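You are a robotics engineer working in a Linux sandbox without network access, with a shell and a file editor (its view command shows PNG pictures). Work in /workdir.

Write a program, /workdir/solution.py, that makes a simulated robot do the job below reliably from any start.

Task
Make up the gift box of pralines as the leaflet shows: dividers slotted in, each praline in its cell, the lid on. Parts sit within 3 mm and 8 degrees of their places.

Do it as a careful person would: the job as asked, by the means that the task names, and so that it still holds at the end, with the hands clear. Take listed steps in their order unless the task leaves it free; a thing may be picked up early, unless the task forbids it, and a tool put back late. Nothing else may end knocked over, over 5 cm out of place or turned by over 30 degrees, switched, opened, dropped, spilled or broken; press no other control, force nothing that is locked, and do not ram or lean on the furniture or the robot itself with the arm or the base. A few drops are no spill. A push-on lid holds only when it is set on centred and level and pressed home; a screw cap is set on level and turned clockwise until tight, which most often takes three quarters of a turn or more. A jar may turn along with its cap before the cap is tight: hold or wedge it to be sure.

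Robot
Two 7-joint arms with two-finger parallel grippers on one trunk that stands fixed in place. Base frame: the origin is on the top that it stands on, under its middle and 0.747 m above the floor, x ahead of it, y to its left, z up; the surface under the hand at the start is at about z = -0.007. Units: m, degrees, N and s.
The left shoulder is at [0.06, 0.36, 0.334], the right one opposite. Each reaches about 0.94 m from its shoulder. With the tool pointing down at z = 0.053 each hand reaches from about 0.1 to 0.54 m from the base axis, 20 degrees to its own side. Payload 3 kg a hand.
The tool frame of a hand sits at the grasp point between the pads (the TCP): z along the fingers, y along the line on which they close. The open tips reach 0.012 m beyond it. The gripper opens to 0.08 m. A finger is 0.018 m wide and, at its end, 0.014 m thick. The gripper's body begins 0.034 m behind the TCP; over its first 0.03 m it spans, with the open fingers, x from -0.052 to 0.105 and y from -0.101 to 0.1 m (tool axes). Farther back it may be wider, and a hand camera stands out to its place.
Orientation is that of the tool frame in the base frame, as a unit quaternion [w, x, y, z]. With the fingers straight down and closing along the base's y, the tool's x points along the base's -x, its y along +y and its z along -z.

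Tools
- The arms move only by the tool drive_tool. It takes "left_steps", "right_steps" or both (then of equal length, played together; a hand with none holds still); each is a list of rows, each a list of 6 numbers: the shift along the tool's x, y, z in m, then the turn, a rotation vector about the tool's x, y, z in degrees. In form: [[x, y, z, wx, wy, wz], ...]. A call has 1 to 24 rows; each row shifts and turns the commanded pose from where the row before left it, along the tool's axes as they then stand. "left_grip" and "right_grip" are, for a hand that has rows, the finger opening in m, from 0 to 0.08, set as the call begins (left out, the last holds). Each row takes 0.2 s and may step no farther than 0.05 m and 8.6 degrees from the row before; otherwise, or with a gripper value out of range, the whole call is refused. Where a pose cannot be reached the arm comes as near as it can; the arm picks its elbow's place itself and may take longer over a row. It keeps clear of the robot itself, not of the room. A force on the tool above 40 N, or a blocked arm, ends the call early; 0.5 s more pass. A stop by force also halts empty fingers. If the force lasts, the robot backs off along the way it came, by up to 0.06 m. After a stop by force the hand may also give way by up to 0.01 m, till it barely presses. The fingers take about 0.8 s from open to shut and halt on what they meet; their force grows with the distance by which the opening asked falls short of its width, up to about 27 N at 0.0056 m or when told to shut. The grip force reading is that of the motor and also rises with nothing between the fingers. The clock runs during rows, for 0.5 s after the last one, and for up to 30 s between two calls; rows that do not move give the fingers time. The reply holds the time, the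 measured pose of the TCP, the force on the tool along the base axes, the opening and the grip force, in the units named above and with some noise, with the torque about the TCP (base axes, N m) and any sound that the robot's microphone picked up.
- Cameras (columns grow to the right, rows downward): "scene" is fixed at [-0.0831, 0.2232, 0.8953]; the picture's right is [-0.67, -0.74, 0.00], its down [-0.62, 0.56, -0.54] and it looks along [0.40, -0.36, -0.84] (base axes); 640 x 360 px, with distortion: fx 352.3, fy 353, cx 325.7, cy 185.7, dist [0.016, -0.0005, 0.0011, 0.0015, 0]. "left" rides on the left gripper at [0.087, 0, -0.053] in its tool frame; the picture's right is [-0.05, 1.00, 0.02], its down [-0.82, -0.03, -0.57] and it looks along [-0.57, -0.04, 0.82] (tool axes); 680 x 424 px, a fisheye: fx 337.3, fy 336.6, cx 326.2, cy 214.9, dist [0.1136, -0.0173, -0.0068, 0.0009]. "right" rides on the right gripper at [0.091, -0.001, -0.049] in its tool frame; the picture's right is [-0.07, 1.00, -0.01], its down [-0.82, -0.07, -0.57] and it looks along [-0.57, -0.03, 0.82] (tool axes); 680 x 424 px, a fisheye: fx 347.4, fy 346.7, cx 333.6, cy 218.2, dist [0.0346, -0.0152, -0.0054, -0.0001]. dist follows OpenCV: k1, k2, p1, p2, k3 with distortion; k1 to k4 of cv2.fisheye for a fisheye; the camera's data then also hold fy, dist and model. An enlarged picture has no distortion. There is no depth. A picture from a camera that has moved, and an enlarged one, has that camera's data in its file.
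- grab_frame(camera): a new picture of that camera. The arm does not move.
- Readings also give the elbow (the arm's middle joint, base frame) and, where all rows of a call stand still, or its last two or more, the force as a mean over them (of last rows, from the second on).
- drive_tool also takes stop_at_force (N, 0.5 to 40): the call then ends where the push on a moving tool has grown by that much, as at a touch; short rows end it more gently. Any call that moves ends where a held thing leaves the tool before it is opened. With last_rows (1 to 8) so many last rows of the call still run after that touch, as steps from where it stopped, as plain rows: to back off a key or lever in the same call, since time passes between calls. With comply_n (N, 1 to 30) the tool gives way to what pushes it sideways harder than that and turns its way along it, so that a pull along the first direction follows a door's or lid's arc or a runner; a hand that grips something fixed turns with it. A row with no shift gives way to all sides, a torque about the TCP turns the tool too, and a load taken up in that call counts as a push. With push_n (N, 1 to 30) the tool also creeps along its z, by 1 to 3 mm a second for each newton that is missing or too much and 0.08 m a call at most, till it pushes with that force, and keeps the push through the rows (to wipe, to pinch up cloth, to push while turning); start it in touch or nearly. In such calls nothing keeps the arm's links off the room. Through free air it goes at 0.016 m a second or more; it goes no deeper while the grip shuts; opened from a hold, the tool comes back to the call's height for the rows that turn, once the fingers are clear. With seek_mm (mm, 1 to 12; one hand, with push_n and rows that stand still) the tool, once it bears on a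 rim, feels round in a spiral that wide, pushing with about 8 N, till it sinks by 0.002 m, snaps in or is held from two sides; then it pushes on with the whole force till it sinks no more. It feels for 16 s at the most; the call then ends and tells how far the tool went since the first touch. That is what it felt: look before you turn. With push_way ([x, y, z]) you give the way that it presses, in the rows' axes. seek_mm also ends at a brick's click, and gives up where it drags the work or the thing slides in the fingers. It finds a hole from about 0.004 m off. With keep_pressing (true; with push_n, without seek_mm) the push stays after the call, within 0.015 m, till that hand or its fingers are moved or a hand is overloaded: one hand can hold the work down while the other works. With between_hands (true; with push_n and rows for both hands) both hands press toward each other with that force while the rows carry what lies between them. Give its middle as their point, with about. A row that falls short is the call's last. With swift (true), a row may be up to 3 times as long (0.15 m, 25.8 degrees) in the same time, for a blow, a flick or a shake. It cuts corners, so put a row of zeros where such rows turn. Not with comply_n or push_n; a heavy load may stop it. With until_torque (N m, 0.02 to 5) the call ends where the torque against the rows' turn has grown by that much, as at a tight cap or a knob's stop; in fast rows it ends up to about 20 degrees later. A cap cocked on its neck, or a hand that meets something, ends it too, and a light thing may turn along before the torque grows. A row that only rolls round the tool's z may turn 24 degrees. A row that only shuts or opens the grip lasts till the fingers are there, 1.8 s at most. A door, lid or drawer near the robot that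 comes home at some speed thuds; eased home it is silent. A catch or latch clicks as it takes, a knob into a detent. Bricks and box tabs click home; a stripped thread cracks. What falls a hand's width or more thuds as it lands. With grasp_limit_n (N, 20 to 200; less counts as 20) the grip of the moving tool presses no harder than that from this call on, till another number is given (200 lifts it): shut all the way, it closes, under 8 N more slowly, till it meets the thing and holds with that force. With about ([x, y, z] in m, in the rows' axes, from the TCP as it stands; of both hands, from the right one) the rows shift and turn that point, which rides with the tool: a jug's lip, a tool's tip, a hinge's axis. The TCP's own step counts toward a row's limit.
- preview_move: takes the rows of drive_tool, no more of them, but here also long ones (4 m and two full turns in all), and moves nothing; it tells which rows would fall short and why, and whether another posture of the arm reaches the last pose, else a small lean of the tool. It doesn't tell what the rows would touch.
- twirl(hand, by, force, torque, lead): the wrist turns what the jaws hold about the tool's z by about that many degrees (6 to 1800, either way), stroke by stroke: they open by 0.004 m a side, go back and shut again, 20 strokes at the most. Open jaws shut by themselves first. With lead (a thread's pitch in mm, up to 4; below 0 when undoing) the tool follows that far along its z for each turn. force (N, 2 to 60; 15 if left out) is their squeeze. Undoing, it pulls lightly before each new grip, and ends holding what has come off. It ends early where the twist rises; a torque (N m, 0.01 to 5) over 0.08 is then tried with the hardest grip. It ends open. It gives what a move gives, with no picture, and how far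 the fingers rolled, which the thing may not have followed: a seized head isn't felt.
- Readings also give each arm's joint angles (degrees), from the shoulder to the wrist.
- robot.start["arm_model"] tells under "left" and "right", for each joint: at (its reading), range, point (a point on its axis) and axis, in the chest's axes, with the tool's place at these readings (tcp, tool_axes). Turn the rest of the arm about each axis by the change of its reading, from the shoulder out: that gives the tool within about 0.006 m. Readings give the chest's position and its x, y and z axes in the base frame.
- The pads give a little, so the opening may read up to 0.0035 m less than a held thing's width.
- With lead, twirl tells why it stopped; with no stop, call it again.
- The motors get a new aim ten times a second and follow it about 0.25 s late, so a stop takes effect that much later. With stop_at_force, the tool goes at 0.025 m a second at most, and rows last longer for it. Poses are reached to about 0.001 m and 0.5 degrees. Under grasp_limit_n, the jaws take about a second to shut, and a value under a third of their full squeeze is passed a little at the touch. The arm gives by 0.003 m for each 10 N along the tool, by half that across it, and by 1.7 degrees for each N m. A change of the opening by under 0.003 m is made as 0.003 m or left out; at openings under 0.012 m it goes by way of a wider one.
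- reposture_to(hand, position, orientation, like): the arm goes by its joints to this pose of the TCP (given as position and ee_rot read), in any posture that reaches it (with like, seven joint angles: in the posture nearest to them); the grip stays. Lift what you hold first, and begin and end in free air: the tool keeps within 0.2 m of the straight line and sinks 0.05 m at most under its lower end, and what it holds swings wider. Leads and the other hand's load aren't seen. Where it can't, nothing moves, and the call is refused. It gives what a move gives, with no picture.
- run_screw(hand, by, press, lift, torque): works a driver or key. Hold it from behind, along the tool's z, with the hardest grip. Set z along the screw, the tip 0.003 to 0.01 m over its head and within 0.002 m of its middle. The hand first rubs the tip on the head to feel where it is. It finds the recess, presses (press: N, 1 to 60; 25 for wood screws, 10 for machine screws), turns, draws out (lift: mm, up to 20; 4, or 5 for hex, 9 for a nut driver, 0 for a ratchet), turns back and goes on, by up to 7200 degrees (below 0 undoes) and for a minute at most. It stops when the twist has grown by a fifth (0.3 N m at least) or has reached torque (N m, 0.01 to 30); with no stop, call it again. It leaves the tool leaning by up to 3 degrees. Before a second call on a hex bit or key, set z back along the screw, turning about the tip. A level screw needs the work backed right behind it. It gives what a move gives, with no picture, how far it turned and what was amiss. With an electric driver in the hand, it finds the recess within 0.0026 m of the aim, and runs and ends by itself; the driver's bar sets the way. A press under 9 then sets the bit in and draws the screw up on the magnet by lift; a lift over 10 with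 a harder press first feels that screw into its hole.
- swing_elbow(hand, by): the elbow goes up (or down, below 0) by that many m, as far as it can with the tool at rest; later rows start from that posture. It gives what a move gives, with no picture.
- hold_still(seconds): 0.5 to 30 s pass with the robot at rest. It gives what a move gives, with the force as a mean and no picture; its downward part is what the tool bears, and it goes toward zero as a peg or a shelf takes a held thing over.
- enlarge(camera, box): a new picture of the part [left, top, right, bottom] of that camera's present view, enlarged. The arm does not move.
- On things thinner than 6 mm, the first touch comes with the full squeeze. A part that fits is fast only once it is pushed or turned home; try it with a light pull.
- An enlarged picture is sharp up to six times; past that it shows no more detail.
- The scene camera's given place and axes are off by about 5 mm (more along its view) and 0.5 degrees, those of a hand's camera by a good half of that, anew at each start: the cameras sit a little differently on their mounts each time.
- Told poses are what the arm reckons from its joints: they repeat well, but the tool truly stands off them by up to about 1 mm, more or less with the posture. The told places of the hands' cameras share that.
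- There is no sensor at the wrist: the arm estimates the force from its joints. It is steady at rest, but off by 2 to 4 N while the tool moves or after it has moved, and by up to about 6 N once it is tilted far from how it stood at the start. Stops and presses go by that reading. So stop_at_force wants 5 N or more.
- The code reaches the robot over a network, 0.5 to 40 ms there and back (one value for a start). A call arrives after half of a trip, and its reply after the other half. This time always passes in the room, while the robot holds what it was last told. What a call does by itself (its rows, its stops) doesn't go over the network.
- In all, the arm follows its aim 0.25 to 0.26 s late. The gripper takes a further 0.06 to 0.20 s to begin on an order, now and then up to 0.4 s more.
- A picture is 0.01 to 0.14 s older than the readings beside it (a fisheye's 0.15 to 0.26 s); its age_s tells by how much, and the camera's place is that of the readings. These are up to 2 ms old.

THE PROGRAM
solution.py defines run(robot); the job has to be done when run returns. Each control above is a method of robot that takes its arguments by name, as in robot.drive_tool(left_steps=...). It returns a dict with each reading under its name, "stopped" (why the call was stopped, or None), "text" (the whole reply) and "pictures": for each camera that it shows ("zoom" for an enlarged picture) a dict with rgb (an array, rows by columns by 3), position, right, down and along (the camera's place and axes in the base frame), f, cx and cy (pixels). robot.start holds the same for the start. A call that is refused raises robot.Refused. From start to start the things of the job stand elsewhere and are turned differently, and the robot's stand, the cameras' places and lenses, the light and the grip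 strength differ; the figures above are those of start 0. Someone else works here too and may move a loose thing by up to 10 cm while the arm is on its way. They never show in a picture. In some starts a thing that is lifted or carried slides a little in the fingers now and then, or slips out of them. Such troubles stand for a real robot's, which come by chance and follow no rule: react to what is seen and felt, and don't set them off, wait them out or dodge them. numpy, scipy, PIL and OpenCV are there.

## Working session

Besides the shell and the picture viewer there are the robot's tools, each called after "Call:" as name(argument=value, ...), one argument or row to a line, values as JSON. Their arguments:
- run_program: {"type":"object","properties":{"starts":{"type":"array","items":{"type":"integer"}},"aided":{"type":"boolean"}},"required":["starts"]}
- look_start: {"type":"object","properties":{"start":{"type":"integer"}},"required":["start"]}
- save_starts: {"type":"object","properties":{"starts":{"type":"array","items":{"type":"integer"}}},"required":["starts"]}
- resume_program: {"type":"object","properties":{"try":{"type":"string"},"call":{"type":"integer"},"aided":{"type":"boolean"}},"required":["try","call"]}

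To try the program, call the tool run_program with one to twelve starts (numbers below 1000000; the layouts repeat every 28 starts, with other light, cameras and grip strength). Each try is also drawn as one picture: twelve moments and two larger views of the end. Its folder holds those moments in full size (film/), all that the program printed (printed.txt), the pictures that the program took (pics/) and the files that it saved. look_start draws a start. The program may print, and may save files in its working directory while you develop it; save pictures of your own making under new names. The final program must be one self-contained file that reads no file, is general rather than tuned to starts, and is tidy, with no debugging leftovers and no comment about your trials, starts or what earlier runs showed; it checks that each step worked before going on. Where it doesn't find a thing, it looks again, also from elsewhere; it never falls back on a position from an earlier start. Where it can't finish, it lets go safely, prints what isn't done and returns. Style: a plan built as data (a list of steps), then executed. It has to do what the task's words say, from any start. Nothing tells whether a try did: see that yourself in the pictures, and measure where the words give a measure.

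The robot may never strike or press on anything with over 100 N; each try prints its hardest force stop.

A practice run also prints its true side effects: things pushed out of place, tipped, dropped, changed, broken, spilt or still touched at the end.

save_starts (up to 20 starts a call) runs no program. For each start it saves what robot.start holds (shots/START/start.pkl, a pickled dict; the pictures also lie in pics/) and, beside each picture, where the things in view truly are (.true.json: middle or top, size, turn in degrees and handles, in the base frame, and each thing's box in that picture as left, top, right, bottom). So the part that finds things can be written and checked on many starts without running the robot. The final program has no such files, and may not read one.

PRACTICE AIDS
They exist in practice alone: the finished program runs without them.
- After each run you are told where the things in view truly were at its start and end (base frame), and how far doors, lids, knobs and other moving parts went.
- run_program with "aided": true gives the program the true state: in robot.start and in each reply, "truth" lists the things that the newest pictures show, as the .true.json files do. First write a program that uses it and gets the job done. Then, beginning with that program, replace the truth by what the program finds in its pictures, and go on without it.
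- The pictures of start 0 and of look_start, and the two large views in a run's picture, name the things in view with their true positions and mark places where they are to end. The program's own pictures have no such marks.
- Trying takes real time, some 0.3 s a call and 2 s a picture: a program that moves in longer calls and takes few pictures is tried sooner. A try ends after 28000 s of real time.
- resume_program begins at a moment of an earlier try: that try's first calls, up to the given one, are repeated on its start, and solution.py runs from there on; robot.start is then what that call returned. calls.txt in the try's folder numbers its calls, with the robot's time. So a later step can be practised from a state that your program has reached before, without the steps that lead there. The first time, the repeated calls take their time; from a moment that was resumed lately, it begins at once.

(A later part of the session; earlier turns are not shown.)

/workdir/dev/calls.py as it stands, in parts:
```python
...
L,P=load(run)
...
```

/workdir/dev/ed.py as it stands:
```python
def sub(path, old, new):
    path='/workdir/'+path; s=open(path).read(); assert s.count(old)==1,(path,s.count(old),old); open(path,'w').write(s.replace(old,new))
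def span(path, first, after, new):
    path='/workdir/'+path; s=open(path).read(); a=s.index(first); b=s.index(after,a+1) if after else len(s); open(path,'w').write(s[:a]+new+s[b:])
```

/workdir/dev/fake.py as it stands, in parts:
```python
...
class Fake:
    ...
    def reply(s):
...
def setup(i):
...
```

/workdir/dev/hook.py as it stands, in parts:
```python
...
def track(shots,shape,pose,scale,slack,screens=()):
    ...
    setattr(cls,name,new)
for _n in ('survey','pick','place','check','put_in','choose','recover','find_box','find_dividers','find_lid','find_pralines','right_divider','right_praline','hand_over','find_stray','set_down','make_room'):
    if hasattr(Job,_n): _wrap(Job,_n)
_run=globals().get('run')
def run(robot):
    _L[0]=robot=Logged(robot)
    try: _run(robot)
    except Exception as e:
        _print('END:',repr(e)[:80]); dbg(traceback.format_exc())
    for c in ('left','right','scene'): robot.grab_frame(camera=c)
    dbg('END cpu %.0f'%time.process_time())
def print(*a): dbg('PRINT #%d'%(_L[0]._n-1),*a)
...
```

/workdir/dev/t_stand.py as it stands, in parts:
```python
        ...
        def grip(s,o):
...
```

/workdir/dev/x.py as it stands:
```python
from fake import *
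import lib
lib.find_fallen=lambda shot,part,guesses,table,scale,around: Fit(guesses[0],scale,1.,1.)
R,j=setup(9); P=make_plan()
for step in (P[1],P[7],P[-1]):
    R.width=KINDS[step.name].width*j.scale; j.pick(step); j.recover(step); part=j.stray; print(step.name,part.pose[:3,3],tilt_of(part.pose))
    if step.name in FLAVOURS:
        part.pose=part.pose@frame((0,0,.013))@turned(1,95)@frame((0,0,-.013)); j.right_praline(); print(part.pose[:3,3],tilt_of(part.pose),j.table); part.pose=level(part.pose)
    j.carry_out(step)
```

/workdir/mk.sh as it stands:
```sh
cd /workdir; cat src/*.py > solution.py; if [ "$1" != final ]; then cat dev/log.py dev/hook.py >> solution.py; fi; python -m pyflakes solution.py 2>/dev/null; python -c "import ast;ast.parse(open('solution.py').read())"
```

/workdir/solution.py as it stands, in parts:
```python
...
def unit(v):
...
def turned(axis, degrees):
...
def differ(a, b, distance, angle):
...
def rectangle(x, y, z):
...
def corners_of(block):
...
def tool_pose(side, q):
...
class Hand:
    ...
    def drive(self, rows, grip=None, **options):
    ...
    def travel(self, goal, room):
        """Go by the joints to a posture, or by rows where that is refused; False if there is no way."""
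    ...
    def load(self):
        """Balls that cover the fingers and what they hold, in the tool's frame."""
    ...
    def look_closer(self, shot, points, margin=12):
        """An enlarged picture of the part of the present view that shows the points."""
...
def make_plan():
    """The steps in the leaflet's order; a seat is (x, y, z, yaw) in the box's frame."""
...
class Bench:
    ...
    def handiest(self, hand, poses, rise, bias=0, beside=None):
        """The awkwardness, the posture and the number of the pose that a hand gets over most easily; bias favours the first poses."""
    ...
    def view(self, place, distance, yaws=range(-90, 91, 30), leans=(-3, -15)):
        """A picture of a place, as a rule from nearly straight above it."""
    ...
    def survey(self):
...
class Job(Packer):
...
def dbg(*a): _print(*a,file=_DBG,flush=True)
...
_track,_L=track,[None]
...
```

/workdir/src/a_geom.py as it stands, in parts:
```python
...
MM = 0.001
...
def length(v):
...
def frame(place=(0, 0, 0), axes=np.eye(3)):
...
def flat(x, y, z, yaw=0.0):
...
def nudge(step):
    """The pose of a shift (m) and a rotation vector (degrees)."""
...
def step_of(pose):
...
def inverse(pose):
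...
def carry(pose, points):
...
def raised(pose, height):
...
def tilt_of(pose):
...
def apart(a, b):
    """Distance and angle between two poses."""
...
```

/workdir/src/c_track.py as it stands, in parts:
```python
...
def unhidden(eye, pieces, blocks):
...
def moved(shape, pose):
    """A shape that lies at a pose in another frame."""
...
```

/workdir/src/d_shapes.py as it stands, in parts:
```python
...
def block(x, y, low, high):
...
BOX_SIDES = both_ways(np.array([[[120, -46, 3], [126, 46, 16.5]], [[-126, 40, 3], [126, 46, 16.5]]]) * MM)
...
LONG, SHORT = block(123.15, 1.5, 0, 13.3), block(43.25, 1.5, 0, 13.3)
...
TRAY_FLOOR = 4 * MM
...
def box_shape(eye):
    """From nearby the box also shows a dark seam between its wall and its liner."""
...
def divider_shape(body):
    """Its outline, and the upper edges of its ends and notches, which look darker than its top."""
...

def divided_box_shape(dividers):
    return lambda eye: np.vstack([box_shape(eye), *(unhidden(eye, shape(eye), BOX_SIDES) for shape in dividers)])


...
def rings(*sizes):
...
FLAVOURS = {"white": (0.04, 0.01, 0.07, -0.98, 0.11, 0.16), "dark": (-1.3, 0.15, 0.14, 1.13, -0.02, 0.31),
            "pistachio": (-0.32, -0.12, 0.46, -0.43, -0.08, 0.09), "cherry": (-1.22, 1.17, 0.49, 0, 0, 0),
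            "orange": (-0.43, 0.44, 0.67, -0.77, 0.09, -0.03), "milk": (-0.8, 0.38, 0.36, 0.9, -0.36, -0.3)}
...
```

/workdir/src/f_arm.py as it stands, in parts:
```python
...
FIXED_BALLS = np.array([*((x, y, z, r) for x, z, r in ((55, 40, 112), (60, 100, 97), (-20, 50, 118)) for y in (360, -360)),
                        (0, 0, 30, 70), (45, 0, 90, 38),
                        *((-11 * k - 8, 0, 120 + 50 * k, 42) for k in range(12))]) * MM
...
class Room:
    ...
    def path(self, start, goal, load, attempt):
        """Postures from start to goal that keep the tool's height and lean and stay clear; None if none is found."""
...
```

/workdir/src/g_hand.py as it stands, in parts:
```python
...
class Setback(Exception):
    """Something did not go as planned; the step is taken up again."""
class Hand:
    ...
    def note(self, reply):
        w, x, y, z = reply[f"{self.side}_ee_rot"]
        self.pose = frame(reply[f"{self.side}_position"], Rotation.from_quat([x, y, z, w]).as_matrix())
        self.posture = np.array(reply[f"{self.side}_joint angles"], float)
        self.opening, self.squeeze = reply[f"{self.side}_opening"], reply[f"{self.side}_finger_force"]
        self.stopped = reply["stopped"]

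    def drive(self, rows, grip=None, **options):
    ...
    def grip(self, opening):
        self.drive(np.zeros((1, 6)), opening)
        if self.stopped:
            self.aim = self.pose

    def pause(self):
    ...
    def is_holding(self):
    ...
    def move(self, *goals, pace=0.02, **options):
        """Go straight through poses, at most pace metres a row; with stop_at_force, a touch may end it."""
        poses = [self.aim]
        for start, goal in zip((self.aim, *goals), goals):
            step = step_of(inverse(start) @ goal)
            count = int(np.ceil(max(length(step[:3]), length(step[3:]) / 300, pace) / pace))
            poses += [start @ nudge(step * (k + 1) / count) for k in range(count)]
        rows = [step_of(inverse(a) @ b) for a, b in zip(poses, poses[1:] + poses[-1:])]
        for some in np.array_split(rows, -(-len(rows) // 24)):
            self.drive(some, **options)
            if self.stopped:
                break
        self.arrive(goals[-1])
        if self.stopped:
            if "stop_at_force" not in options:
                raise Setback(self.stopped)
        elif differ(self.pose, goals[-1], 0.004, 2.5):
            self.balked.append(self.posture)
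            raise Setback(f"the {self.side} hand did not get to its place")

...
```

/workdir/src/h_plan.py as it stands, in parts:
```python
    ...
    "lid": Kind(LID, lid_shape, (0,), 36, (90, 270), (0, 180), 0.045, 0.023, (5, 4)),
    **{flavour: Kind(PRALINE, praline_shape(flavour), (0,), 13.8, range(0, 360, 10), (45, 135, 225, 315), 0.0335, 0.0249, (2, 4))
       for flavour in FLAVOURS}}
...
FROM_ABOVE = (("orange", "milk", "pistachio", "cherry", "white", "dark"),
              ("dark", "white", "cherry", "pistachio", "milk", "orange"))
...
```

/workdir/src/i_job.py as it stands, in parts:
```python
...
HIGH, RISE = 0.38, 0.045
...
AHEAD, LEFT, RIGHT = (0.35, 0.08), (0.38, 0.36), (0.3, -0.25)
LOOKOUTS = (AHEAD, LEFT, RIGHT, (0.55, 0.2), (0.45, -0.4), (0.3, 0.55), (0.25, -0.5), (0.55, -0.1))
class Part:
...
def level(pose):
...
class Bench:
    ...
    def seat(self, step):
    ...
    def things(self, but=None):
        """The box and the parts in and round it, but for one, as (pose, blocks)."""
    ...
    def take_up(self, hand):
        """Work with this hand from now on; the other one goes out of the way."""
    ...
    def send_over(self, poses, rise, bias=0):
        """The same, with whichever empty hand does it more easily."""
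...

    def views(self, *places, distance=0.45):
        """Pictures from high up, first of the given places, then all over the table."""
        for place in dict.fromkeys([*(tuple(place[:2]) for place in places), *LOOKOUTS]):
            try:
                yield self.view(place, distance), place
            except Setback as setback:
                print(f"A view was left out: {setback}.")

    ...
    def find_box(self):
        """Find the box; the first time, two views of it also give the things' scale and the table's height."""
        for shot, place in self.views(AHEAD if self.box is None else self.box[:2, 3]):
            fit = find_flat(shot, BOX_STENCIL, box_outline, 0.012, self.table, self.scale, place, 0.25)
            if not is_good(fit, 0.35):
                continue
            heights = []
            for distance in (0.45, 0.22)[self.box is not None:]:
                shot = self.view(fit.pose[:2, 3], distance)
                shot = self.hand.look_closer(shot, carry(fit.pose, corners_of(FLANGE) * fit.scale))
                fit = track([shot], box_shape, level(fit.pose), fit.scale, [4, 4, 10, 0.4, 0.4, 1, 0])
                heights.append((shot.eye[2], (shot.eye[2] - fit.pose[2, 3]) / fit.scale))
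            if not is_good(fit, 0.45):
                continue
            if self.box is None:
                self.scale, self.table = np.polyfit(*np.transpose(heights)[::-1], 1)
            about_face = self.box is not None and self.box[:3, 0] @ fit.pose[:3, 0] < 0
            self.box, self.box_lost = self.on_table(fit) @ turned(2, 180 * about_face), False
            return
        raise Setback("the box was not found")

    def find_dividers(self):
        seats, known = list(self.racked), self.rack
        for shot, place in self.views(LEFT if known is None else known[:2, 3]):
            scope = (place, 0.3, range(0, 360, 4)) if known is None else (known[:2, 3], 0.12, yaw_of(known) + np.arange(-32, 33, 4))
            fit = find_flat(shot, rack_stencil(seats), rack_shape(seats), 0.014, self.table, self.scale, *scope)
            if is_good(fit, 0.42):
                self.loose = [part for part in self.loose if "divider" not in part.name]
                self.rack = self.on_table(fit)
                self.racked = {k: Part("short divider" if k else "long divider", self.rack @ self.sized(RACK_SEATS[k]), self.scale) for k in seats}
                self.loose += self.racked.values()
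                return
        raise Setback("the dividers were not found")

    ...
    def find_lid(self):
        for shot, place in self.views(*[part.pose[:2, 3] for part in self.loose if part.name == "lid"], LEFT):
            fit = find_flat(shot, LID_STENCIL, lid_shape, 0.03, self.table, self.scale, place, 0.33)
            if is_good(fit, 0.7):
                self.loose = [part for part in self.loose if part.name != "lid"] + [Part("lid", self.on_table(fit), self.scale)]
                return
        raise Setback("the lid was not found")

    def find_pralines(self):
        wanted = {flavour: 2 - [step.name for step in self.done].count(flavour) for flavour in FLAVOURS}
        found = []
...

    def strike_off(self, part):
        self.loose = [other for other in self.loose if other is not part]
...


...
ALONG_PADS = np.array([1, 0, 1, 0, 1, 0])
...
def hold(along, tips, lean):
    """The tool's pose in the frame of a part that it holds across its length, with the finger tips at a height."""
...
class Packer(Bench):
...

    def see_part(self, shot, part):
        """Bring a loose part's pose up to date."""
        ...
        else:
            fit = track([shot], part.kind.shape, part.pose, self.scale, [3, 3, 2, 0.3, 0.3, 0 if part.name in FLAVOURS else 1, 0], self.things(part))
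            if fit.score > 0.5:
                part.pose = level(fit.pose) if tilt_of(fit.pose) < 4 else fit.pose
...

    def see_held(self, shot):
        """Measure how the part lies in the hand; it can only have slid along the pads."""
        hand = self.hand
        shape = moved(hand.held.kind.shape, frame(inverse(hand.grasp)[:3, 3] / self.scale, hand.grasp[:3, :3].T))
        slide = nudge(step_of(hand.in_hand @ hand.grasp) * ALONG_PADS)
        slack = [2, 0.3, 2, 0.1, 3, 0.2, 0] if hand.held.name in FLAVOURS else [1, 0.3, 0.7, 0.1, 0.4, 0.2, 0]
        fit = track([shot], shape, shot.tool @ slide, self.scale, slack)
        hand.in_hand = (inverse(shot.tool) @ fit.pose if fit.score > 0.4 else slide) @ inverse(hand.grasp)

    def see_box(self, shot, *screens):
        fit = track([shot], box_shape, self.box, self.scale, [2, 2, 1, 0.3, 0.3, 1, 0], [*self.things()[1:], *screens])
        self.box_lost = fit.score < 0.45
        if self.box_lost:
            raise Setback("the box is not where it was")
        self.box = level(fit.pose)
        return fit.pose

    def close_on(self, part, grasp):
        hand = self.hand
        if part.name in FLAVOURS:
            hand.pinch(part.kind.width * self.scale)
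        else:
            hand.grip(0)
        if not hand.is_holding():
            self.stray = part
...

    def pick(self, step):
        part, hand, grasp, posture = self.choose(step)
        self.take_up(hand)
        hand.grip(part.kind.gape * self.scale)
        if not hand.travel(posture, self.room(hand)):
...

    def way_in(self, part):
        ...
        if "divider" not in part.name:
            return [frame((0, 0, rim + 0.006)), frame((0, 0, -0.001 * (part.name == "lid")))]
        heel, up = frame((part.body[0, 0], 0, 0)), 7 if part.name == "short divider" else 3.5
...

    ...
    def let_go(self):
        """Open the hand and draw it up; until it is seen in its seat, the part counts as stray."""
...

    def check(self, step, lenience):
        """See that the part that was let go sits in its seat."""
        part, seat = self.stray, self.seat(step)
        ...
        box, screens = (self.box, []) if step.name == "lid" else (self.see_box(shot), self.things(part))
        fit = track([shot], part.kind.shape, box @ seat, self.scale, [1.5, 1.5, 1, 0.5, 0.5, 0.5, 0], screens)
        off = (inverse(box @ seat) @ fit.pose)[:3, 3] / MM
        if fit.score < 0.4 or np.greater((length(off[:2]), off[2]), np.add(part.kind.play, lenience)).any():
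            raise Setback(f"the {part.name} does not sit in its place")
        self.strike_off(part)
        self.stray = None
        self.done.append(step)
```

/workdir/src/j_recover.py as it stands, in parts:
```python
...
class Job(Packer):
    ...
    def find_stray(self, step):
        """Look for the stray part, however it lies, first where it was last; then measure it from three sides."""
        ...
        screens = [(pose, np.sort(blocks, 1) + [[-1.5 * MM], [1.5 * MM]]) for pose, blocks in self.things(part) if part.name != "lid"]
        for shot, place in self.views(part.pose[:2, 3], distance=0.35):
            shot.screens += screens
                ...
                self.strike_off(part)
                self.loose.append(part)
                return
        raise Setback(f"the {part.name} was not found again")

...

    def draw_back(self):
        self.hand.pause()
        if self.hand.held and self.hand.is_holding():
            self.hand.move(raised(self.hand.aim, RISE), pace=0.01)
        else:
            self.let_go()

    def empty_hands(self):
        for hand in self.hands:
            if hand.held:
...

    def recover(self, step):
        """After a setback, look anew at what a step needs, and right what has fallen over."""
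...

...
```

View /workdir/v/a.png

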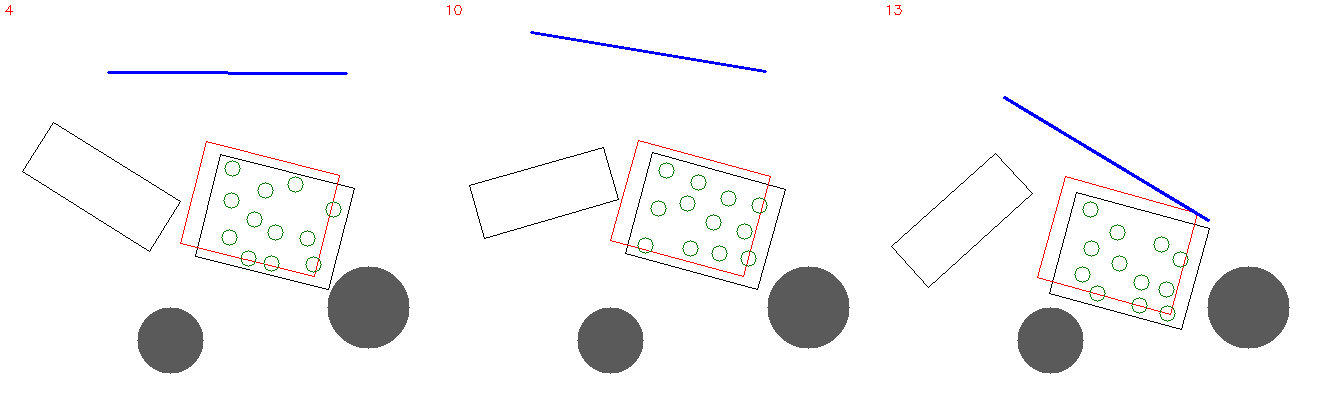

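```bash
cd /workdir/dev; python - <<'E'
from ed import *
sub('src/d_shapes.py','''def divided_box_shape(dividers):
    return lambda eye: np.vstack([box_shape(eye), *(unhidden(eye, shape(eye), BOX_SIDES) for shape in dividers)])
''','''def divided_box_shape(seats):
    dividers = [moved(divider_shape(SHORT), flat(*seat)) for seat in seats]
    return lambda eye: np.vstack([box_shape(eye), *(unhidden(eye, shape(eye)[::3], BOX_SIDES) for shape in dividers)])
''')
span('src/i_job.py','    def see_held(','    def close_on(','''    def see_held(self, shot):
        """Measure how the part lies in the hand; it can only have slid along the pads."""
        hand = self.hand
        pivot = level(hand.grasp)
        shape = moved(hand.held.kind.shape, frame(inverse(pivot)[:3, 3] / self.scale, pivot[:3, :3].T))
        hand.in_hand = nudge(step_of(hand.in_hand @ hand.grasp) * ALONG_PADS) @ inverse(hand.grasp)
        slacks = [[0.3, 0.3, 1.5, 0.1, 1, 0, 0]] if hand.held.name in FLAVOURS else [[1, 0.3, 0.7, 0.1, 0.4, 0.2, 0], [2, 0.3, 2.5, 0.1, 4, 0.2, 0]]
        least = 0.4
        for fit in [track([shot], shape, shot.tool @ hand.in_hand @ pivot, self.scale, slack) for slack in slacks]:
            if fit.score > least:
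                hand.in_hand, least = inverse(shot.tool) @ fit.pose @ inverse(pivot), fit.score + 0.12

    def see_box(self, shot, *screens):
        """Until the box is full, its short dividers help to place it lengthwise."""
        full = sum(step.name in FLAVOURS for step in self.done) == np.size(FROM_ABOVE)
        shape = divided_box_shape([step.seat for step in self.done if step.name == "short divider" and not full])
        fit = track([shot], shape, self.box, self.scale, [2, 2, 1, 0.3, 0.3, 1, 0], [*self.things()[1:], *screens])
        self.box_lost = fit.score < 0.45
        if self.box_lost:
            raise Setback("the box is not where it was")
        self.box = level(fit.pose)
        return fit.pose

''')
sub('src/i_job.py','''            fit = track([shot], part.kind.shape, part.pose, self.scale, [3, 3, 2, 0.3, 0.3, 0 if part.name in FLAVOURS else 1, 0], self.things(part))
            if fit.score > 0.5:''','''            slack = [3, 3, 0.8, 0.3, 0.3, 0, 0] if part.name in FLAVOURS else [3, 3, 2, 0.3, 0.3, 1, 0]
            fit = track([shot], part.kind.shape, part.pose, self.scale, slack, self.things(part))
            if fit.score > (0.4 if part is self.stray else 0.5):''')
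sub('src/i_job.py','''frame((0, 0, -0.001 * (part.name == "lid")))]''','''frame((0, 0, -0.001 if part.name == "lid" else 0.0012))]''')
span('src/i_job.py','    def check(',None,'') if False else None
sub('src/i_job.py','''        """See that the part that was let go sits in its seat."""''','''        """See whether the part that was let go sits in its seat, or a little off it."""''')
sub('src/i_job.py','''        fit = track([shot], part.kind.shape, box @ seat, self.scale, [1.5, 1.5, 1, 0.5, 0.5, 0.5, 0], screens)
        off = (inverse(box @ seat) @ fit.pose)[:3, 3] / MM
        if fit.score < 0.4 or np.greater((length(off[:2]), off[2]), np.add(part.kind.play, lenience)).any():
            raise Setback(f"the {part.name} does not sit in its place")
        self.strike_off(part)
        self.stray = None
        self.done.append(step)
''','''        fit = track([shot], part.kind.shape, box @ seat, self.scale, [1.5, 1.5, 0.3 if step.name in FLAVOURS else 1, 0.5, 0.5, 0.5, 0], screens)
        off = (inverse(box @ seat) @ fit.pose)[:3, 3] / MM
        seated = np.less((length(off[:2]), off[2]), np.add(part.kind.play, lenience)).all()
        if fit.score < 0.4 or not (seated or step.name in FLAVOURS):
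            raise Setback(f"the {part.name} does not sit in its place")
        part.pose = level(fit.pose)
        if seated:
            self.strike_off(part)
            self.stray = None
            self.done.append(step)
        return seated
''')
sub('src/h_plan.py','0.0249, (2, 4))','0.0249, (2.2, 4))')
sub('src/i_job.py','''    def see_part(''','''    def draw_tray(self):
        """Where a praline stands too near the robot, draw the tray away, once, with the finger tips on a bare spot of it."""
        spots = np.array([part.pose[:3, 3] for part in self.loose if part.name in FLAVOURS and part is not self.stray])

        def room(shift):
            return (length(spots[:, None] + shift - FIXED_BALLS[:, :3]) - FIXED_BALLS[:, 3]).min()

        if "tray" in self.drawn or len(spots) < 4 or room(0) > (0.05 if self.hand.balked else 0.034):
            return
        self.drawn.add("tray")
        clearance, fingers = self.room(self.hand).clearance, np.mgrid[-1:1:3j, -1:1:9j, 0:1:1j].T * [0.009, 0.03, 0]
        tools = sorted((flat(*np.mean(pair, 0), yaw) @ hold(0, 0, 0) for pair in itertools.combinations(spots, 2) for yaw in range(0, 360, 30)),
                       key=lambda tool: 0.1 * length(tool[:3, 3] - spots.mean(0)) - min(clearance(carry(tool, fingers)).min(), 0.015))[:12]
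        tool = tools[self.send_over(tools, RISE, 0.3)]
        self.hand.grip(0)
        self.hand.move(raised(tool, -0.004), pace=0.004, stop_at_force=6)
        self.hand.move(raised(self.hand.aim, -0.005), frame(max(rings((30, -5)), key=room)) @ self.hand.aim, pace=0.003, stop_at_force=30)
        self.hand.move(raised(self.hand.aim, RISE), stop_at_force=30)
        self.find_pralines()

    def see_part(''')
sub('src/i_job.py','''    def pick(self, step):
''','''    def pick(self, step):
        if step.name in FLAVOURS and not self.stray:
            self.draw_tray()
''')
span('src/i_job.py','    def find_pralines(','    def strike_off(','''    def find_pralines(self, needed=None):
        """Look for the pralines that are left, round the tray and, for one that is needed, all over the table."""
        wanted = {flavour: 2 - [step.name for step in self.done].count(flavour) for flavour in FLAVOURS}
        found = []
        places = (np.add(self.tray, step) for step in ((0, 0), (-0.02, 0.02), (0.06, -0.06)))
        for count, (shot, place) in enumerate(self.views(places)):
            shot.screens.append((self.box, [block(127, 47, 0, 31) * self.scale]))
            found += find_pralines(shot, self.table + TRAY_FLOOR, self.scale, place, 0.33)
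            pralines, least = [], 0
            for sureness, flavour, pose in sorted(found, key=lambda entry: -entry[0]):
                if ([part.name for part in pralines].count(flavour) < wanted[flavour]
                        and all(apart(pose, part.pose)[0] > 0.018 for part in pralines)):
                    pralines, least = pralines + [Part(flavour, pose, self.scale)], sureness
                    self.tray = np.median([part.pose[:2, 3] for part in pralines], 0)
            self.loose = [part for part in self.loose if part.name not in FLAVOURS] + pralines
            if len(pralines) == sum(wanted.values()) and least > 0.55 or count > 1 and needed in [None, *(part.name for part in pralines)]:
                return

''')
sub('src/i_job.py','''    def views(self, *places, distance=0.45):
        """Pictures from high up, first of the given places, then all over the table."""
        for place in dict.fromkeys([*(tuple(place[:2]) for place in places), *LOOKOUTS]):
''','''    def views(self, places, distance=0.45):
        """Pictures from high up, first of the given places, then all over the table."""
        for place in itertools.chain(places, LOOKOUTS):
''')
sub('src/i_job.py','self.views(AHEAD if self.box is None else self.box[:2, 3])','self.views([] if self.box is None else [self.box[:2, 3]])')
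sub('src/i_job.py','self.views(LEFT if known is None else known[:2, 3])','self.views([LEFT if known is None else known[:2, 3]])')
sub('src/i_job.py','self.views(*[part.pose[:2, 3] for part in self.loose if part.name == "lid"], LEFT)','self.views([part.pose[:2, 3] for part in self.loose if part.name == "lid"] or [LEFT])')
sub('src/j_recover.py','self.views(part.pose[:2, 3], distance=0.35)','self.views([part.pose[:2, 3]], 0.35)')
span('src/j_recover.py','    def draw_back(','    def empty_hands(','''    def draw_back(self):
        self.hand.pause()
        with contextlib.suppress(Setback):
            if self.hand.held and self.hand.is_holding():
                self.hand.move(raised(self.hand.aim, np.clip(self.table + 0.09 - self.hand.aim[2, 3], 0, RISE)), pace=0.01)
            else:
                self.let_go()

''')
span('src/j_recover.py','    def recover(','def run(','''    def find_anew(self, name):
        if name not in FLAVOURS:
            return self.find_lid() if name == "lid" else self.find_dividers()
        self.find_pralines(name)
        if all(part.name != name for part in self.loose):
            self.stray = Part(name, flat(*self.tray, self.table), self.scale)

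    def recover(self, step, keep_hold):
        """After a setback, look anew at what a step needs, and right what has fallen over."""
        self.draw_back()
        holder = self.hand
        if holder.held and tilt_of(holder.held.pose) < 25 and (keep_hold or self.box_lost):
            with contextlib.suppress(Setback):
                if self.box_lost:
                    self.find_box()
                return self.take_up(holder)
        self.empty_hands()
        if self.box_lost:
            self.find_box()
        if self.stray is None:
            self.find_anew(step.name)
        for _ in range(4):
            if self.stray is None or tilt_of(self.find_stray(step)) < 25 or step.name == "lid":
                return
            (self.right_praline if step.name in FLAVOURS else self.right_divider)()
        raise Setback(f"the {step.name} does not stand up")

    def carry_out(self, step):
        upset = False
        for attempt in range(8):
            try:
                if upset:
                    self.recover(step, keep_hold=attempt % 2)
                if not self.hand.held:
                    self.pick(step)
                self.place(step)
                if self.check(step, 0.3 * attempt):
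                    return
                upset = False
            except Setback as setback:
                print(f"Setback with the {step.name}: {setback}.")
                upset = True
        raise Setback(f"the {step.name} could not be put in its place")


''')
sub('src/j_recover.py','''                self.loose.append(part)
                return
''','''                self.loose.append(part)
                return part.pose
''')
sub('dev/hook.py',"'make_room'):\n    if hasattr","'make_room','draw_tray'):\n    if hasattr")
E
cd ..; sh mk.sh; sed -i 's/j.recover(step)/j.recover(step,0)/' dev/x.py; (timeout 280 python dev/x.py 2>&1 | tail -5 | head -c 1200) & (python - <<'E' 2>&1 | tail -5 | head -c 1200
import sys; sys.path.insert(0,'dev')
from fake import *
R,j=setup(4); j.find_pralines=lambda:print(j.hand.side,j.hand.pose[:3,3],R.n); R.width=0; j.draw_tray()
E
); wait
```

```text
right [ 0.2536 -0.2167  0.0514] 16
short divider [ 0.44   0.12  -0.011] 1.7075472925031877e-06
white [ 0.48   0.12  -0.007] 0.0
[0.4716 0.12   0.0003] 30.000000000000004 -0.007
lid [ 0.46   0.3   -0.011] 0.0
```

```bash
cd /workdir; grep -m1 'pick white' runs/033_start{32,36,46}/dbg.txt; cat > dev/resume.py <<'E'
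def resumed(robot,k):
    job=Job(robot); job.racked={}; job.find_dividers=lambda:None; fb=job.find_box
    def find_box():
        fb(); job.done=make_plan()[:k]; del job.find_box
    job.find_box=find_box; job.survey(); return job
def slip(job,step,dice,share=None):
    """carry toward the seat by rows and lose the part on the way"""
    hand=job.hand; seats=[job.seat(step)@turned(2,t) for t in hand.held.kind.seat_turns]
    _,q,_=job.handiest(hand,job.box@seats@inverse(hand.in_hand),RISE); way=job.room(hand).path(hand.posture,q,hand.load(),0)
    if way is None: way=np.array([hand.posture]*2+[q])
    k=int(np.clip(round((dice.uniform(0,1.1) if share is None else share)*len(way))-1,0,len(way)-2))
    if k: hand.travel(way[k],job.room(hand))
    d=unit(tool_pose(hand.side,way[k+1])[:3,3]-hand.pose[:3,3])*dice.uniform(.015,.035); d[2]=0; o=hand.opening
    try: hand.move(frame(-1.5*d)@hand.aim)
    except Setback: pass
    hand.drive([[*(d@hand.aim[:3,:3]),0,0,0]]*3,o+.007); hand.aim=hand.pose; hand.pause(); hand.aim=hand.pose
    dbg('!! #%d forced slip'%(_L[0]._n-1),step.name,hand.pose[:3,3],'speed %.2f'%(length(d)*5),str(hand.stopped)[:30])
E
cat > dev/probe_drop.py <<'E'
def _run(robot):
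    job=resumed(robot,6); dice=np.random.default_rng(int(job.scale*1e4)); TR=[]
    add=robot._add
    def spy(name,kw,r):
        add(name,kw,r)
        if r.get('truth'): TR[:]=r['truth']
    robot._add=spy
    for step in make_plan()[6:18]:
        try:
            job.pick(step); part=job.hand.held; slip(job,step,dice); job.let_go(); job.stray=None
            shot=job.view(part.pose[:2,3],.35); n=robot._n-1
            c=[t for t in TR if t['name']==step.name+' praline' and all(length(t['centre'][:2]-p.pose[:2,3])>.012 for p in job.loose if p is not part)]
            if not c:
                job.hand.look_closer(shot,carry(flat(*part.pose[:2,3],0),rectangle(.04,.04,0)))
                c=[t for t in TR if t['name']==step.name+' praline' and all(length(t['centre'][:2]-p.pose[:2,3])>.012 for p in job.loose if p is not part)]
            job.strike_off(part)
            if not c: dbg('DROP',n,step.name,part.pose[:3,3].round(3).tolist(),None); continue
            c=c[0]; at=flat(*c['centre'],c['yaw']); ns=[n]
            for side in (0,1,-1):
                with contextlib.suppress(Setback):
                    shot=job.view(carry(at,(0,.09*side,0)),.24) if side else shot
                    job.hand.look_closer(shot,carry(at,corners_of(block(14,14,-14,14))),25); ns.append(robot._n-1)
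            dbg('DROP',ns,step.name,part.pose[:3,3].round(3).tolist(),c)
            with open('drops.pkl','ab') as f: pickle.dump((ns,step,part.pose,c,job.box,job.table,job.scale,[(p.name,p.pose) for p in job.loose],{h.side:(h.mount,h.told_mount) for h in job.hands}),f)
        except Setback as e:
            print(e); job.draw_back(); job.empty_hands(); job.stray=None
E
sh mk.sh; cat dev/resume.py dev/probe_drop.py >> solution.py; python -c "import solution"
```

```text
runs/033_start32/dbg.txt:#217 pick white cpu 33
runs/033_start36/dbg.txt:#219 pick white cpu 32
runs/033_start46/dbg.txt:#245 pick white cpu 37
```

Call:
resume_program(
  try="033_start32",
  call=216,
  aided=true,
)

```text
start 32: the program ran to its end; ended at 519 s after 172 calls; force stops 0; side effects: none; picture: runs/034_start32/film.png
truly, at the start (base frame, m): long praline box middle [0.279, 0.125, 0.008], turned -122.0 degrees; long gold divider middle [0.309, 0.434, 0.014], turned -87.0 degrees; short gold divider middle [0.231, 0.51, 0.014], turned -87.0 degrees; short gold divider middle [0.233, 0.47, 0.014], turned -87.0 degrees; short gold divider middle [0.235, 0.43, 0.014], turned -87.0 degrees; short gold divider middle [0.237, 0.391, 0.014], turned -87.0 degrees; short gold divider middle [0.239, 0.351, 0.014], turned -87.0 degrees; dark praline middle [0.311, -0.113, 0.017], turned -60.0 degrees; white praline middle [0.149, -0.143, 0.017], turned -121.0 degrees; cherry praline middle [0.219, -0.154, 0.017], turned 119.0 degrees; pistachio praline middle [0.282, -0.228, 0.017], turned 172.0 degrees; milk praline middle [0.185, -0.25, 0.017], turned -67.0 degrees; orange praline middle [0.272, -0.173, 0.017], turned 15.0 degrees; dark praline middle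 [0.195, -0.192, 0.017], turned 65.0 degrees; white praline middle [0.138, -0.26, 0.017], turned -72.0 degrees; cherry praline middle [0.237, -0.298, 0.017], turned 141.0 degrees
truly, at the end (base frame, m): long praline box middle [0.271, 0.129, 0.008], turned -123.0 degrees; long gold divider middle [0.271, 0.129, 0.01], turned 57.0 degrees; short gold divider middle [0.226, 0.059, 0.01], turned -122.0 degrees; short gold divider middle [0.316, 0.199, 0.01], turned -123.0 degrees; short gold divider middle [0.294, 0.164, 0.01], turned -123.0 degrees; dark praline middle [0.324, -0.087, 0.017], turned -58.0 degrees; white praline middle [0.163, -0.123, 0.017], turned -119.0 degrees; cherry praline middle [0.233, -0.132, 0.017], turned 121.0 degrees; pistachio praline middle [0.299, -0.203, 0.017], turned 174.0 degrees; milk praline middle [0.203, -0.229, 0.017], turned -65.0 degrees; orange praline middle [0.287, -0.149, 0.017], turned 18.0 degrees; dark praline middle [0.211, -0.171, 0.017], turned 67.0 degrees; white praline middle [0.156, -0.24, 0.017], turned -69.0 degrees; cherry praline middle [0.257, -0.275, 0.017], turned 144.0 degrees; pistachio praline middle [0.201, -0.086, 0.017], turned -180.0 degrees; milk praline middle [0.156, -0.163, 0.017], turned 95.0 degrees
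```

```bash
cd /workdir; grep -vE '^   #' runs/034_start32/dbg.txt | cut -c1-150 | sed -n '5,26p'; tail -3 runs/034_start32/dbg.txt | cut -c1-200
```

```text
scale 1.0401 table 0.0005 leaflet p [ 486.6 -103.7   -5. ] yaw -90.24 tilt [0.05 0.06] s 1.0545 score 0.62 share 0.95 ['li', 'pi', 'mi', 'da', 'mi', '
#35 pick white cpu 11
#35 draw_tray  cpu 11
!! #43 draw_tray: the right hand did not get to its place
!! #43 pick: the right hand did not get to its place
PRINT #43 the right hand did not get to its place
#47 pick white cpu 13
#47 draw_tray  cpu 13
#47 choose white cpu 13
    left [ 0.1488 -0.1432  0.0044] lean -10 [ 16.  40.  57. 134. -52.  29. -27.]
!! #63 pick: the white is not where it was
PRINT #63 the white is not where it was
#67 pick dark cpu 18
#67 draw_tray  cpu 18
#67 choose dark cpu 18
    right [ 0.3106 -0.1138  0.0046] lean -0 [-48.  38.  80. 157. -71.  40. -15.]
!! #82 pick: the dark is not where it was
PRINT #82 the dark is not where it was
#86 pick dark cpu 20
#86 draw_tray  cpu 20
#86 choose dark cpu 20
    right [ 0.3106 -0.1138  0.0046] lean -0 [-48.  38.  80. 157. -71.  40.   5.]
!! #166 pick: the milk is not where it was
PRINT #166 the milk is not where it was
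END cpu 56
```

```bash
cd /workdir; python dev/calls.py 034_start32 42 46 | cut -c1-150; cd dev; python - <<'E'
from ed import *
sub('src/g_hand.py','''        self.stopped = reply["stopped"]
''','''        self.stopped, self.fell_short = reply["stopped"], any("out of reach" in reading for reading in reply)
''')
sub('src/g_hand.py','''            if self.stopped:
                break
''','''            if self.stopped or self.fell_short:
                break
''')
sub('src/g_hand.py','elif differ(self.pose, goals[-1], 0.004, 2.5):','elif self.fell_short and differ(self.pose, goals[-1], 0.004, 2.5):')
sub('src/i_job.py','self.hand.move(raised(self.hand.aim, RISE), stop_at_force=30)','self.hand.move(raised(self.hand.aim, RISE))')
E
cd ..; sh mk.sh; cat dev/resume.py dev/probe_drop.py >> solution.py; python -c "import solution"
```

```text
42 drive r 19 [-36.6 -24.7  53.6  -0.6   0.8   0.2] {'force': 6} -> [ 231.1 -239.2   15.9] F [-0. -1.  1.] o 0.0 stopped in row 19 (right hand): the f
43 drive r 14 [-20.1  22.3   4.9   0.    0.    0. ] {'force': 30} -> [ 250.  -218.7   15.9] F [-4. -7. 23.] o 0.0  
44 hold_ r 0  {'conds': 0.5} -> [ 250.  -218.7   15.9] F [-4. -7. 23.] o 0.0  
45 drive r 1 [0. 0. 0. 0. 0. 0.] {'_grip': 0.01} -> [ 249.6 -219.    16. ] F [-1. -3.  0.] o 0.0101  
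46 drive r 6 [ -0.1  -0.2 -45.    0.    0.    0. ] {} -> [ 250.8 -217.2   56.2] F [-0. -0.  1.] o 0.0101  
```

Call:
resume_program(
  try="033_start32",
  call=216,
  aided=true,
)

```text
start 32: the program ran to its end; ended at 398 s after 103 calls; force stops 0; side effects: none; picture: runs/035_start32/film.png
truly, at the start (base frame, m): long praline box middle [0.279, 0.125, 0.008], turned -122.0 degrees; long gold divider middle [0.309, 0.434, 0.014], turned -87.0 degrees; short gold divider middle [0.231, 0.51, 0.014], turned -87.0 degrees; short gold divider middle [0.233, 0.47, 0.014], turned -87.0 degrees; short gold divider middle [0.235, 0.43, 0.014], turned -87.0 degrees; short gold divider middle [0.237, 0.391, 0.014], turned -87.0 degrees; short gold divider middle [0.239, 0.351, 0.014], turned -87.0 degrees; dark praline middle [0.311, -0.113, 0.017], turned -60.0 degrees; white praline middle [0.149, -0.143, 0.017], turned -121.0 degrees; cherry praline middle [0.219, -0.154, 0.017], turned 119.0 degrees; pistachio praline middle [0.282, -0.228, 0.017], turned 172.0 degrees; milk praline middle [0.185, -0.25, 0.017], turned -67.0 degrees; orange praline middle [0.272, -0.173, 0.017], turned 15.0 degrees; dark praline middle [0.195, -0.192, 0.017], turned 65.0 degrees; white praline middle [0.138, -0.26, 0.017], turned -72.0 degrees; cherry praline middle [0.237, -0.298, 0.017], turned 141.0 degrees
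truly, at the end (base frame, m): long praline box middle [0.271, 0.129, 0.008], turned -123.0 degrees; long gold divider middle [0.271, 0.129, 0.01], turned 57.0 degrees; short gold divider middle [0.226, 0.059, 0.01], turned -122.0 degrees; short gold divider middle [0.316, 0.199, 0.01], turned -123.0 degrees; short gold divider middle [0.249, 0.094, 0.01], turned -122.0 degrees; short gold divider middle [0.294, 0.164, 0.01], turned -123.0 degrees; short gold divider middle [0.272, 0.129, 0.01], turned -123.0 degrees; dark praline middle [0.311, -0.113, 0.017], turned -60.0 degrees; white praline middle [0.33, 0.003, 0.014], turned 117.0 degrees; cherry praline middle [0.219, -0.154, 0.017], turned 119.0 degrees; pistachio praline middle [0.282, -0.228, 0.017], turned 172.0 degrees; milk praline middle [0.185, -0.25, 0.017], turned -67.0 degrees; orange praline middle [0.292, -0.151, 0.017], turned 15.0 degrees; dark praline middle [0.195, -0.192, 0.017], turned 65.0 degrees; white praline middle [0.138, -0.26, 0.017], turned -72.0 degrees; cherry praline middle [0.237, -0.298, 0.017], turned 141.0 degrees
END: PicklingError("Can't pickle <class '<run_path>.Step'>: import of module '<run_pa
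```

```bash
cd /workdir; grep -E '^(!!|DROP|END|Trace|[A-Za-z]*Error)' runs/035_start32/dbg.txt | sed -E "s/'(name|size|foot_top_z)': (\[[^]]*\]|'[^']*'),? ?//g" | cut -c1-150 | head -40
```

```text
!! #83 forced slip white [0.3139 0.0505 0.0846] speed 0.09 None
DROP [90, 91, 96, 100] white [0.313, 0.051, 0.057] {'centre': [0.33, 0.003, 0.014], 'yaw': 117.0, 'tilt': 78, }
Traceback (most recent call last):
END cpu 29
```

```bash
cd /workdir; grep -E '^scale' runs/03[345]*/dbg.txt | sed -E 's/:.*share/ /' | cut -c1-170; grep -E '^#' runs/035_start32/dbg.txt | sed -n '4,9p'; python dev/calls.py 035_start32 40 45 | cut -c1-150;  cat > dev/y.py <<'E'
from lib import *
L,P=load('runs/035_start32'); B={p['n']:p for p in P.values()}; print([k for k in sorted(B) if k<50])
E
python dev/y.py; python dev/pics.py 035_start32 3 450 140 40 540 400 27 31 35
```

```text
runs/033_start32/dbg.txt  0.96 ['lo', 'sh', 'sh', 'sh', 'sh', 'sh', 'li', 'wh', 'pi', 'pi', 'mi', 'da', 'ch', 'ch', 'mi', 'da', 'or', 'wh', 'or']
runs/033_start36/dbg.txt  1.00 ['lo', 'sh', 'sh', 'sh', 'sh', 'sh', 'li', 'da', 'pi', 'mi', 'mi', 'pi', 'da', 'ch', 'or', 'wh', 'or', 'ch', 'wh']
runs/033_start41/dbg.txt  0.77 ['lo', 'sh', 'sh', 'sh', 'sh', 'sh', 'li', 'pi', 'da', 'or', 'pi', 'mi', 'ch', 'wh', 'da', 'ch', 'mi']
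runs/033_start46/dbg.txt  0.97 ['lo', 'sh', 'sh', 'sh', 'sh', 'sh', 'li', 'da', 'da', 'ch', 'mi', 'ch', 'mi', 'pi', 'or', 'pi', 'or', 'wh', 'wh']
runs/034_start32/dbg.txt  0.95 ['li', 'pi', 'mi', 'da', 'mi', 'ch', 'da', 'ch', 'wh', 'pi', 'wh', 'or', 'or']
runs/035_start32/dbg.txt  0.95 ['li', 'mi', 'ch', 'mi', 'pi', 'da', 'ch', 'da', 'pi', 'wh', 'wh']
#30 find_pralines  cpu 9
#41 pick white cpu 14
#41 draw_tray  cpu 14
#55 find_pralines  cpu 16
#65 choose white cpu 21
40 grab_frame right
41 repos r 0  {} -> [ 419.2 -418.5  358.3] F [-1. -1. -2.] o 0.0799  
42 repos r 0  {} -> [ 397.6 -596.8  360.9] F [-0.  0. -1.] o 0.0799  
43 drive l 1 [0. 0. 0. 0. 0. 0.] {'_grip': 0.08} -> [397.6 596.3 361.2] F [0. 1. 0.] o 0.0796  
44 grab_frame left
45 enlarge left
[1, 2, 8, 9, 13, 17, 20, 21, 24, 25, 29, 34, 37, 40, 44, 45]
```

View /workdir/v/a.png

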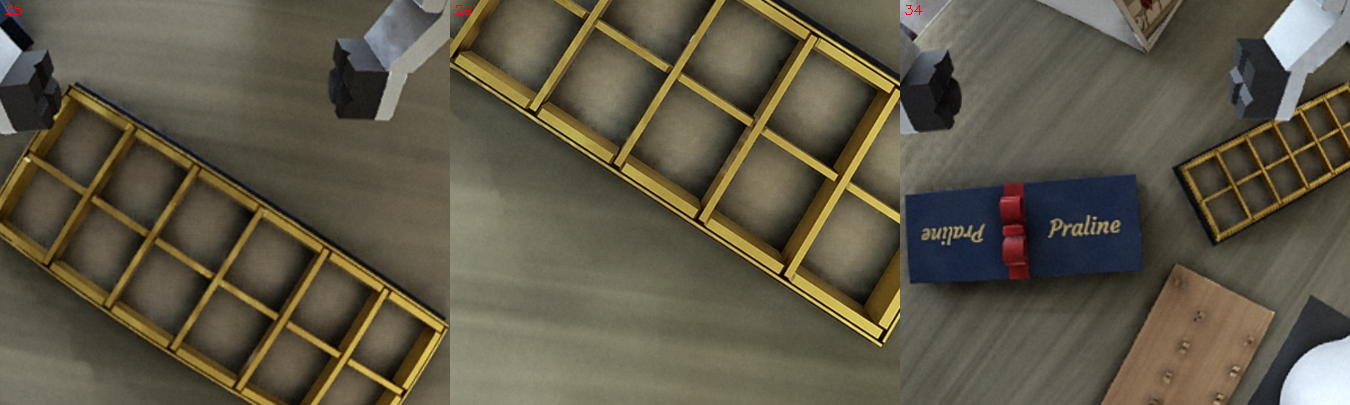

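```bash
cd /workdir; wc -c dev/t_pral.py dev/off.py dev/lib.py; cat dev/t_pral.py | head -c 2200; cat dev/off.py | head -c 1500; grep -A12 'def true_pralines' dev/t_dry.py | head -c 1200
```

```text
1811 dev/t_pral.py
1728 dev/off.py
3610 dev/lib.py
7149 total
from ov import *
from multiprocessing import Pool
LAY=pickle.load(open('dev/layouts.pkl','rb'))
import inspect
exec(inspect.getsource(flavour_of).split('    misses = {}')[0].replace('flavour_of','tones_of')+'    return np.r_[shoulder - white, top - shoulder]\n')
def one(i):
    cv2.setNumThreads(1)
    T,P=survey(i); k=2 if P[2]['cam']==P[3]['cam'] else 5
    s=shot(P[k]); s.screens=[]; f=track(s,pads_shape(.08),s.tool,1,[.004,.003,.004,.3,.3,.3,0])
    s=shot(P[3],inverse(f.pose)@s.tool); l=LAY[i]; sc=l['scale']*.2625/.2612
    tp=[t for t in T if t['name'].endswith(' praline')]
    pr=find_pralines(s,l['z']+.004,sc,(.3,-.3),.38); rec=[]; bad=[]; hit=set(); extra=[]
    for sure,fl,pose in pr:
        d=[length(pose[:2,3]-t['centre'][:2]) for t in tp]; j=np.argmin(d)
        if d[j]<.012:
            hit.add(j); name=tp[j]['name'].split()[0]; rec.append((name,'far',tones_of(s,Fit(pose,sc,0,0,0,0)),sure))
            if name!=fl: bad.append(name+'>'+fl)
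        else: extra.append(round(sure,2))
    return ('%d: %d/%d n%d %s %s'%(i,len(hit),len(tp),len(pr),bad,sorted(extra)[:3]) if bad or len(hit)<len(tp) or len(pr)!=12 else ''),rec
if __name__=='__main__':
    R=Pool(2).map(one,range(28)); print('; '.join(t for t,_ in R if t).replace('np.float64','')); rec=sum((r for _,r in R),[])
    from fit_pral import gather
    for st,who,fl,s,p,sc in gather():
        if who=='see_part':
            f=track(s,praline_shape(fl),frame(p),sc,[.002,.002,.0005,0,0,0,0]); rec.append((fl,'near',tones_of(s,f),f.score))
    pickle.dump(rec,open('dev/tones.pkl','wb'))
    for fl in FLAVOURS:
        for w in ('far','near'):
            v=np.array([r[2] for r in rec if r[:2]==(fl,w)]); print(fl[:3],w,len(v),np.median(v,0).round(2),v.std(0).round(2),'sure>=%.2f'%min(r[3] for r in rec if r[:2]==(fl,w)))
import pickle,glob,os,sys,cv2,numpy as np
from scipy.spatial.transform import Rotation as Rot
np.set_printoptions(suppress=True,linewidth=170,precision=4)
def load(run):
    """log entries with the pictures put back"""
    L=[]
    with open(f'{run}/log.pkl','rb') as f:
        while True:
            try: L.append(pickle.load(f))
            except EOFError: break
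    files=sorted([f for f in glob.glob(f'{run}/pics/*.png') if not os.path.basename(f).startswith('000')],key=lambda f:int(os.path.basename(f).split('_')[0]))
    k=0; out={}
    last=None
    for n,name,kw,r in L:
        if 'left_position' in r: last=r
        for c,p in r.get('pictures',{}).items():
            if name=='start': p['file']=f'{run}/pics/000_{c}.png'
            elif k<len(files):
                p['file']=files[k]; k+=1
                p['cam']=kw['camera']; p['reply']=r; p['last']=last; p['n']=n; out[int(os.path.basename(p['file']).split('_')[0])]=p
    return L,out
def rgb(p):
    if 'rgb' not in p: p['rgb']=cv2.imread(p['file'])[:,:,::-1].copy()
    return p['rgb']
def proj(p,X):
    c=(X-p['position'])@np.array([p['right'],p['down'],p['along']]).T
    return c[...,:2]/c[...,2:]*p['f']+[p['cx'],p['cy']]
def crop(p,x0,y0,w,h,s=4,grid=10):
    im=cv2.resize(rgb(p)[y0:y0+h,x0:x0+w,::-1],None,fx=s,fy=s,interpolation=cv2.INTER_CUBIC)
    for x in range((x0//grid+1)*grid,x0+w,grid):
        X=int((x-x0+.5)*s); cv2.line(im,(X,0),(X,6),(255,255,0)); 
        if x%(2*grid)==0: cv2.putText(im,str(x),(X-1def true_pralines(i):
    T,_=survey(i); out={}
    for t in T:
        if t['name'].endswith(' praline'): out[(t['name'].split()[0],round(t['centre'][0],2),round(t['centre'][1],2))]=t['centre']
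    res=[]
    for k,c in out.items():
        if all(length(np.subtract(c,o[1]))>.01 for o in res): res.append((k[0],c))
    for r in sorted(LY[i]['pralines'],key=lambda r:-r[2]):
        c=r[4][:3,3]
        if len(res)<12 and all(length(np.subtract(c,o[1])[:2])>.02 for o in res) and min(length(np.subtract(c,o[1])[:2]) for o in res)<.08:
            res.append(([f for f in FLAVOURS if [n for n,_ in res].count(f)<2][0],c))
    return res
class FH(Hand):
```

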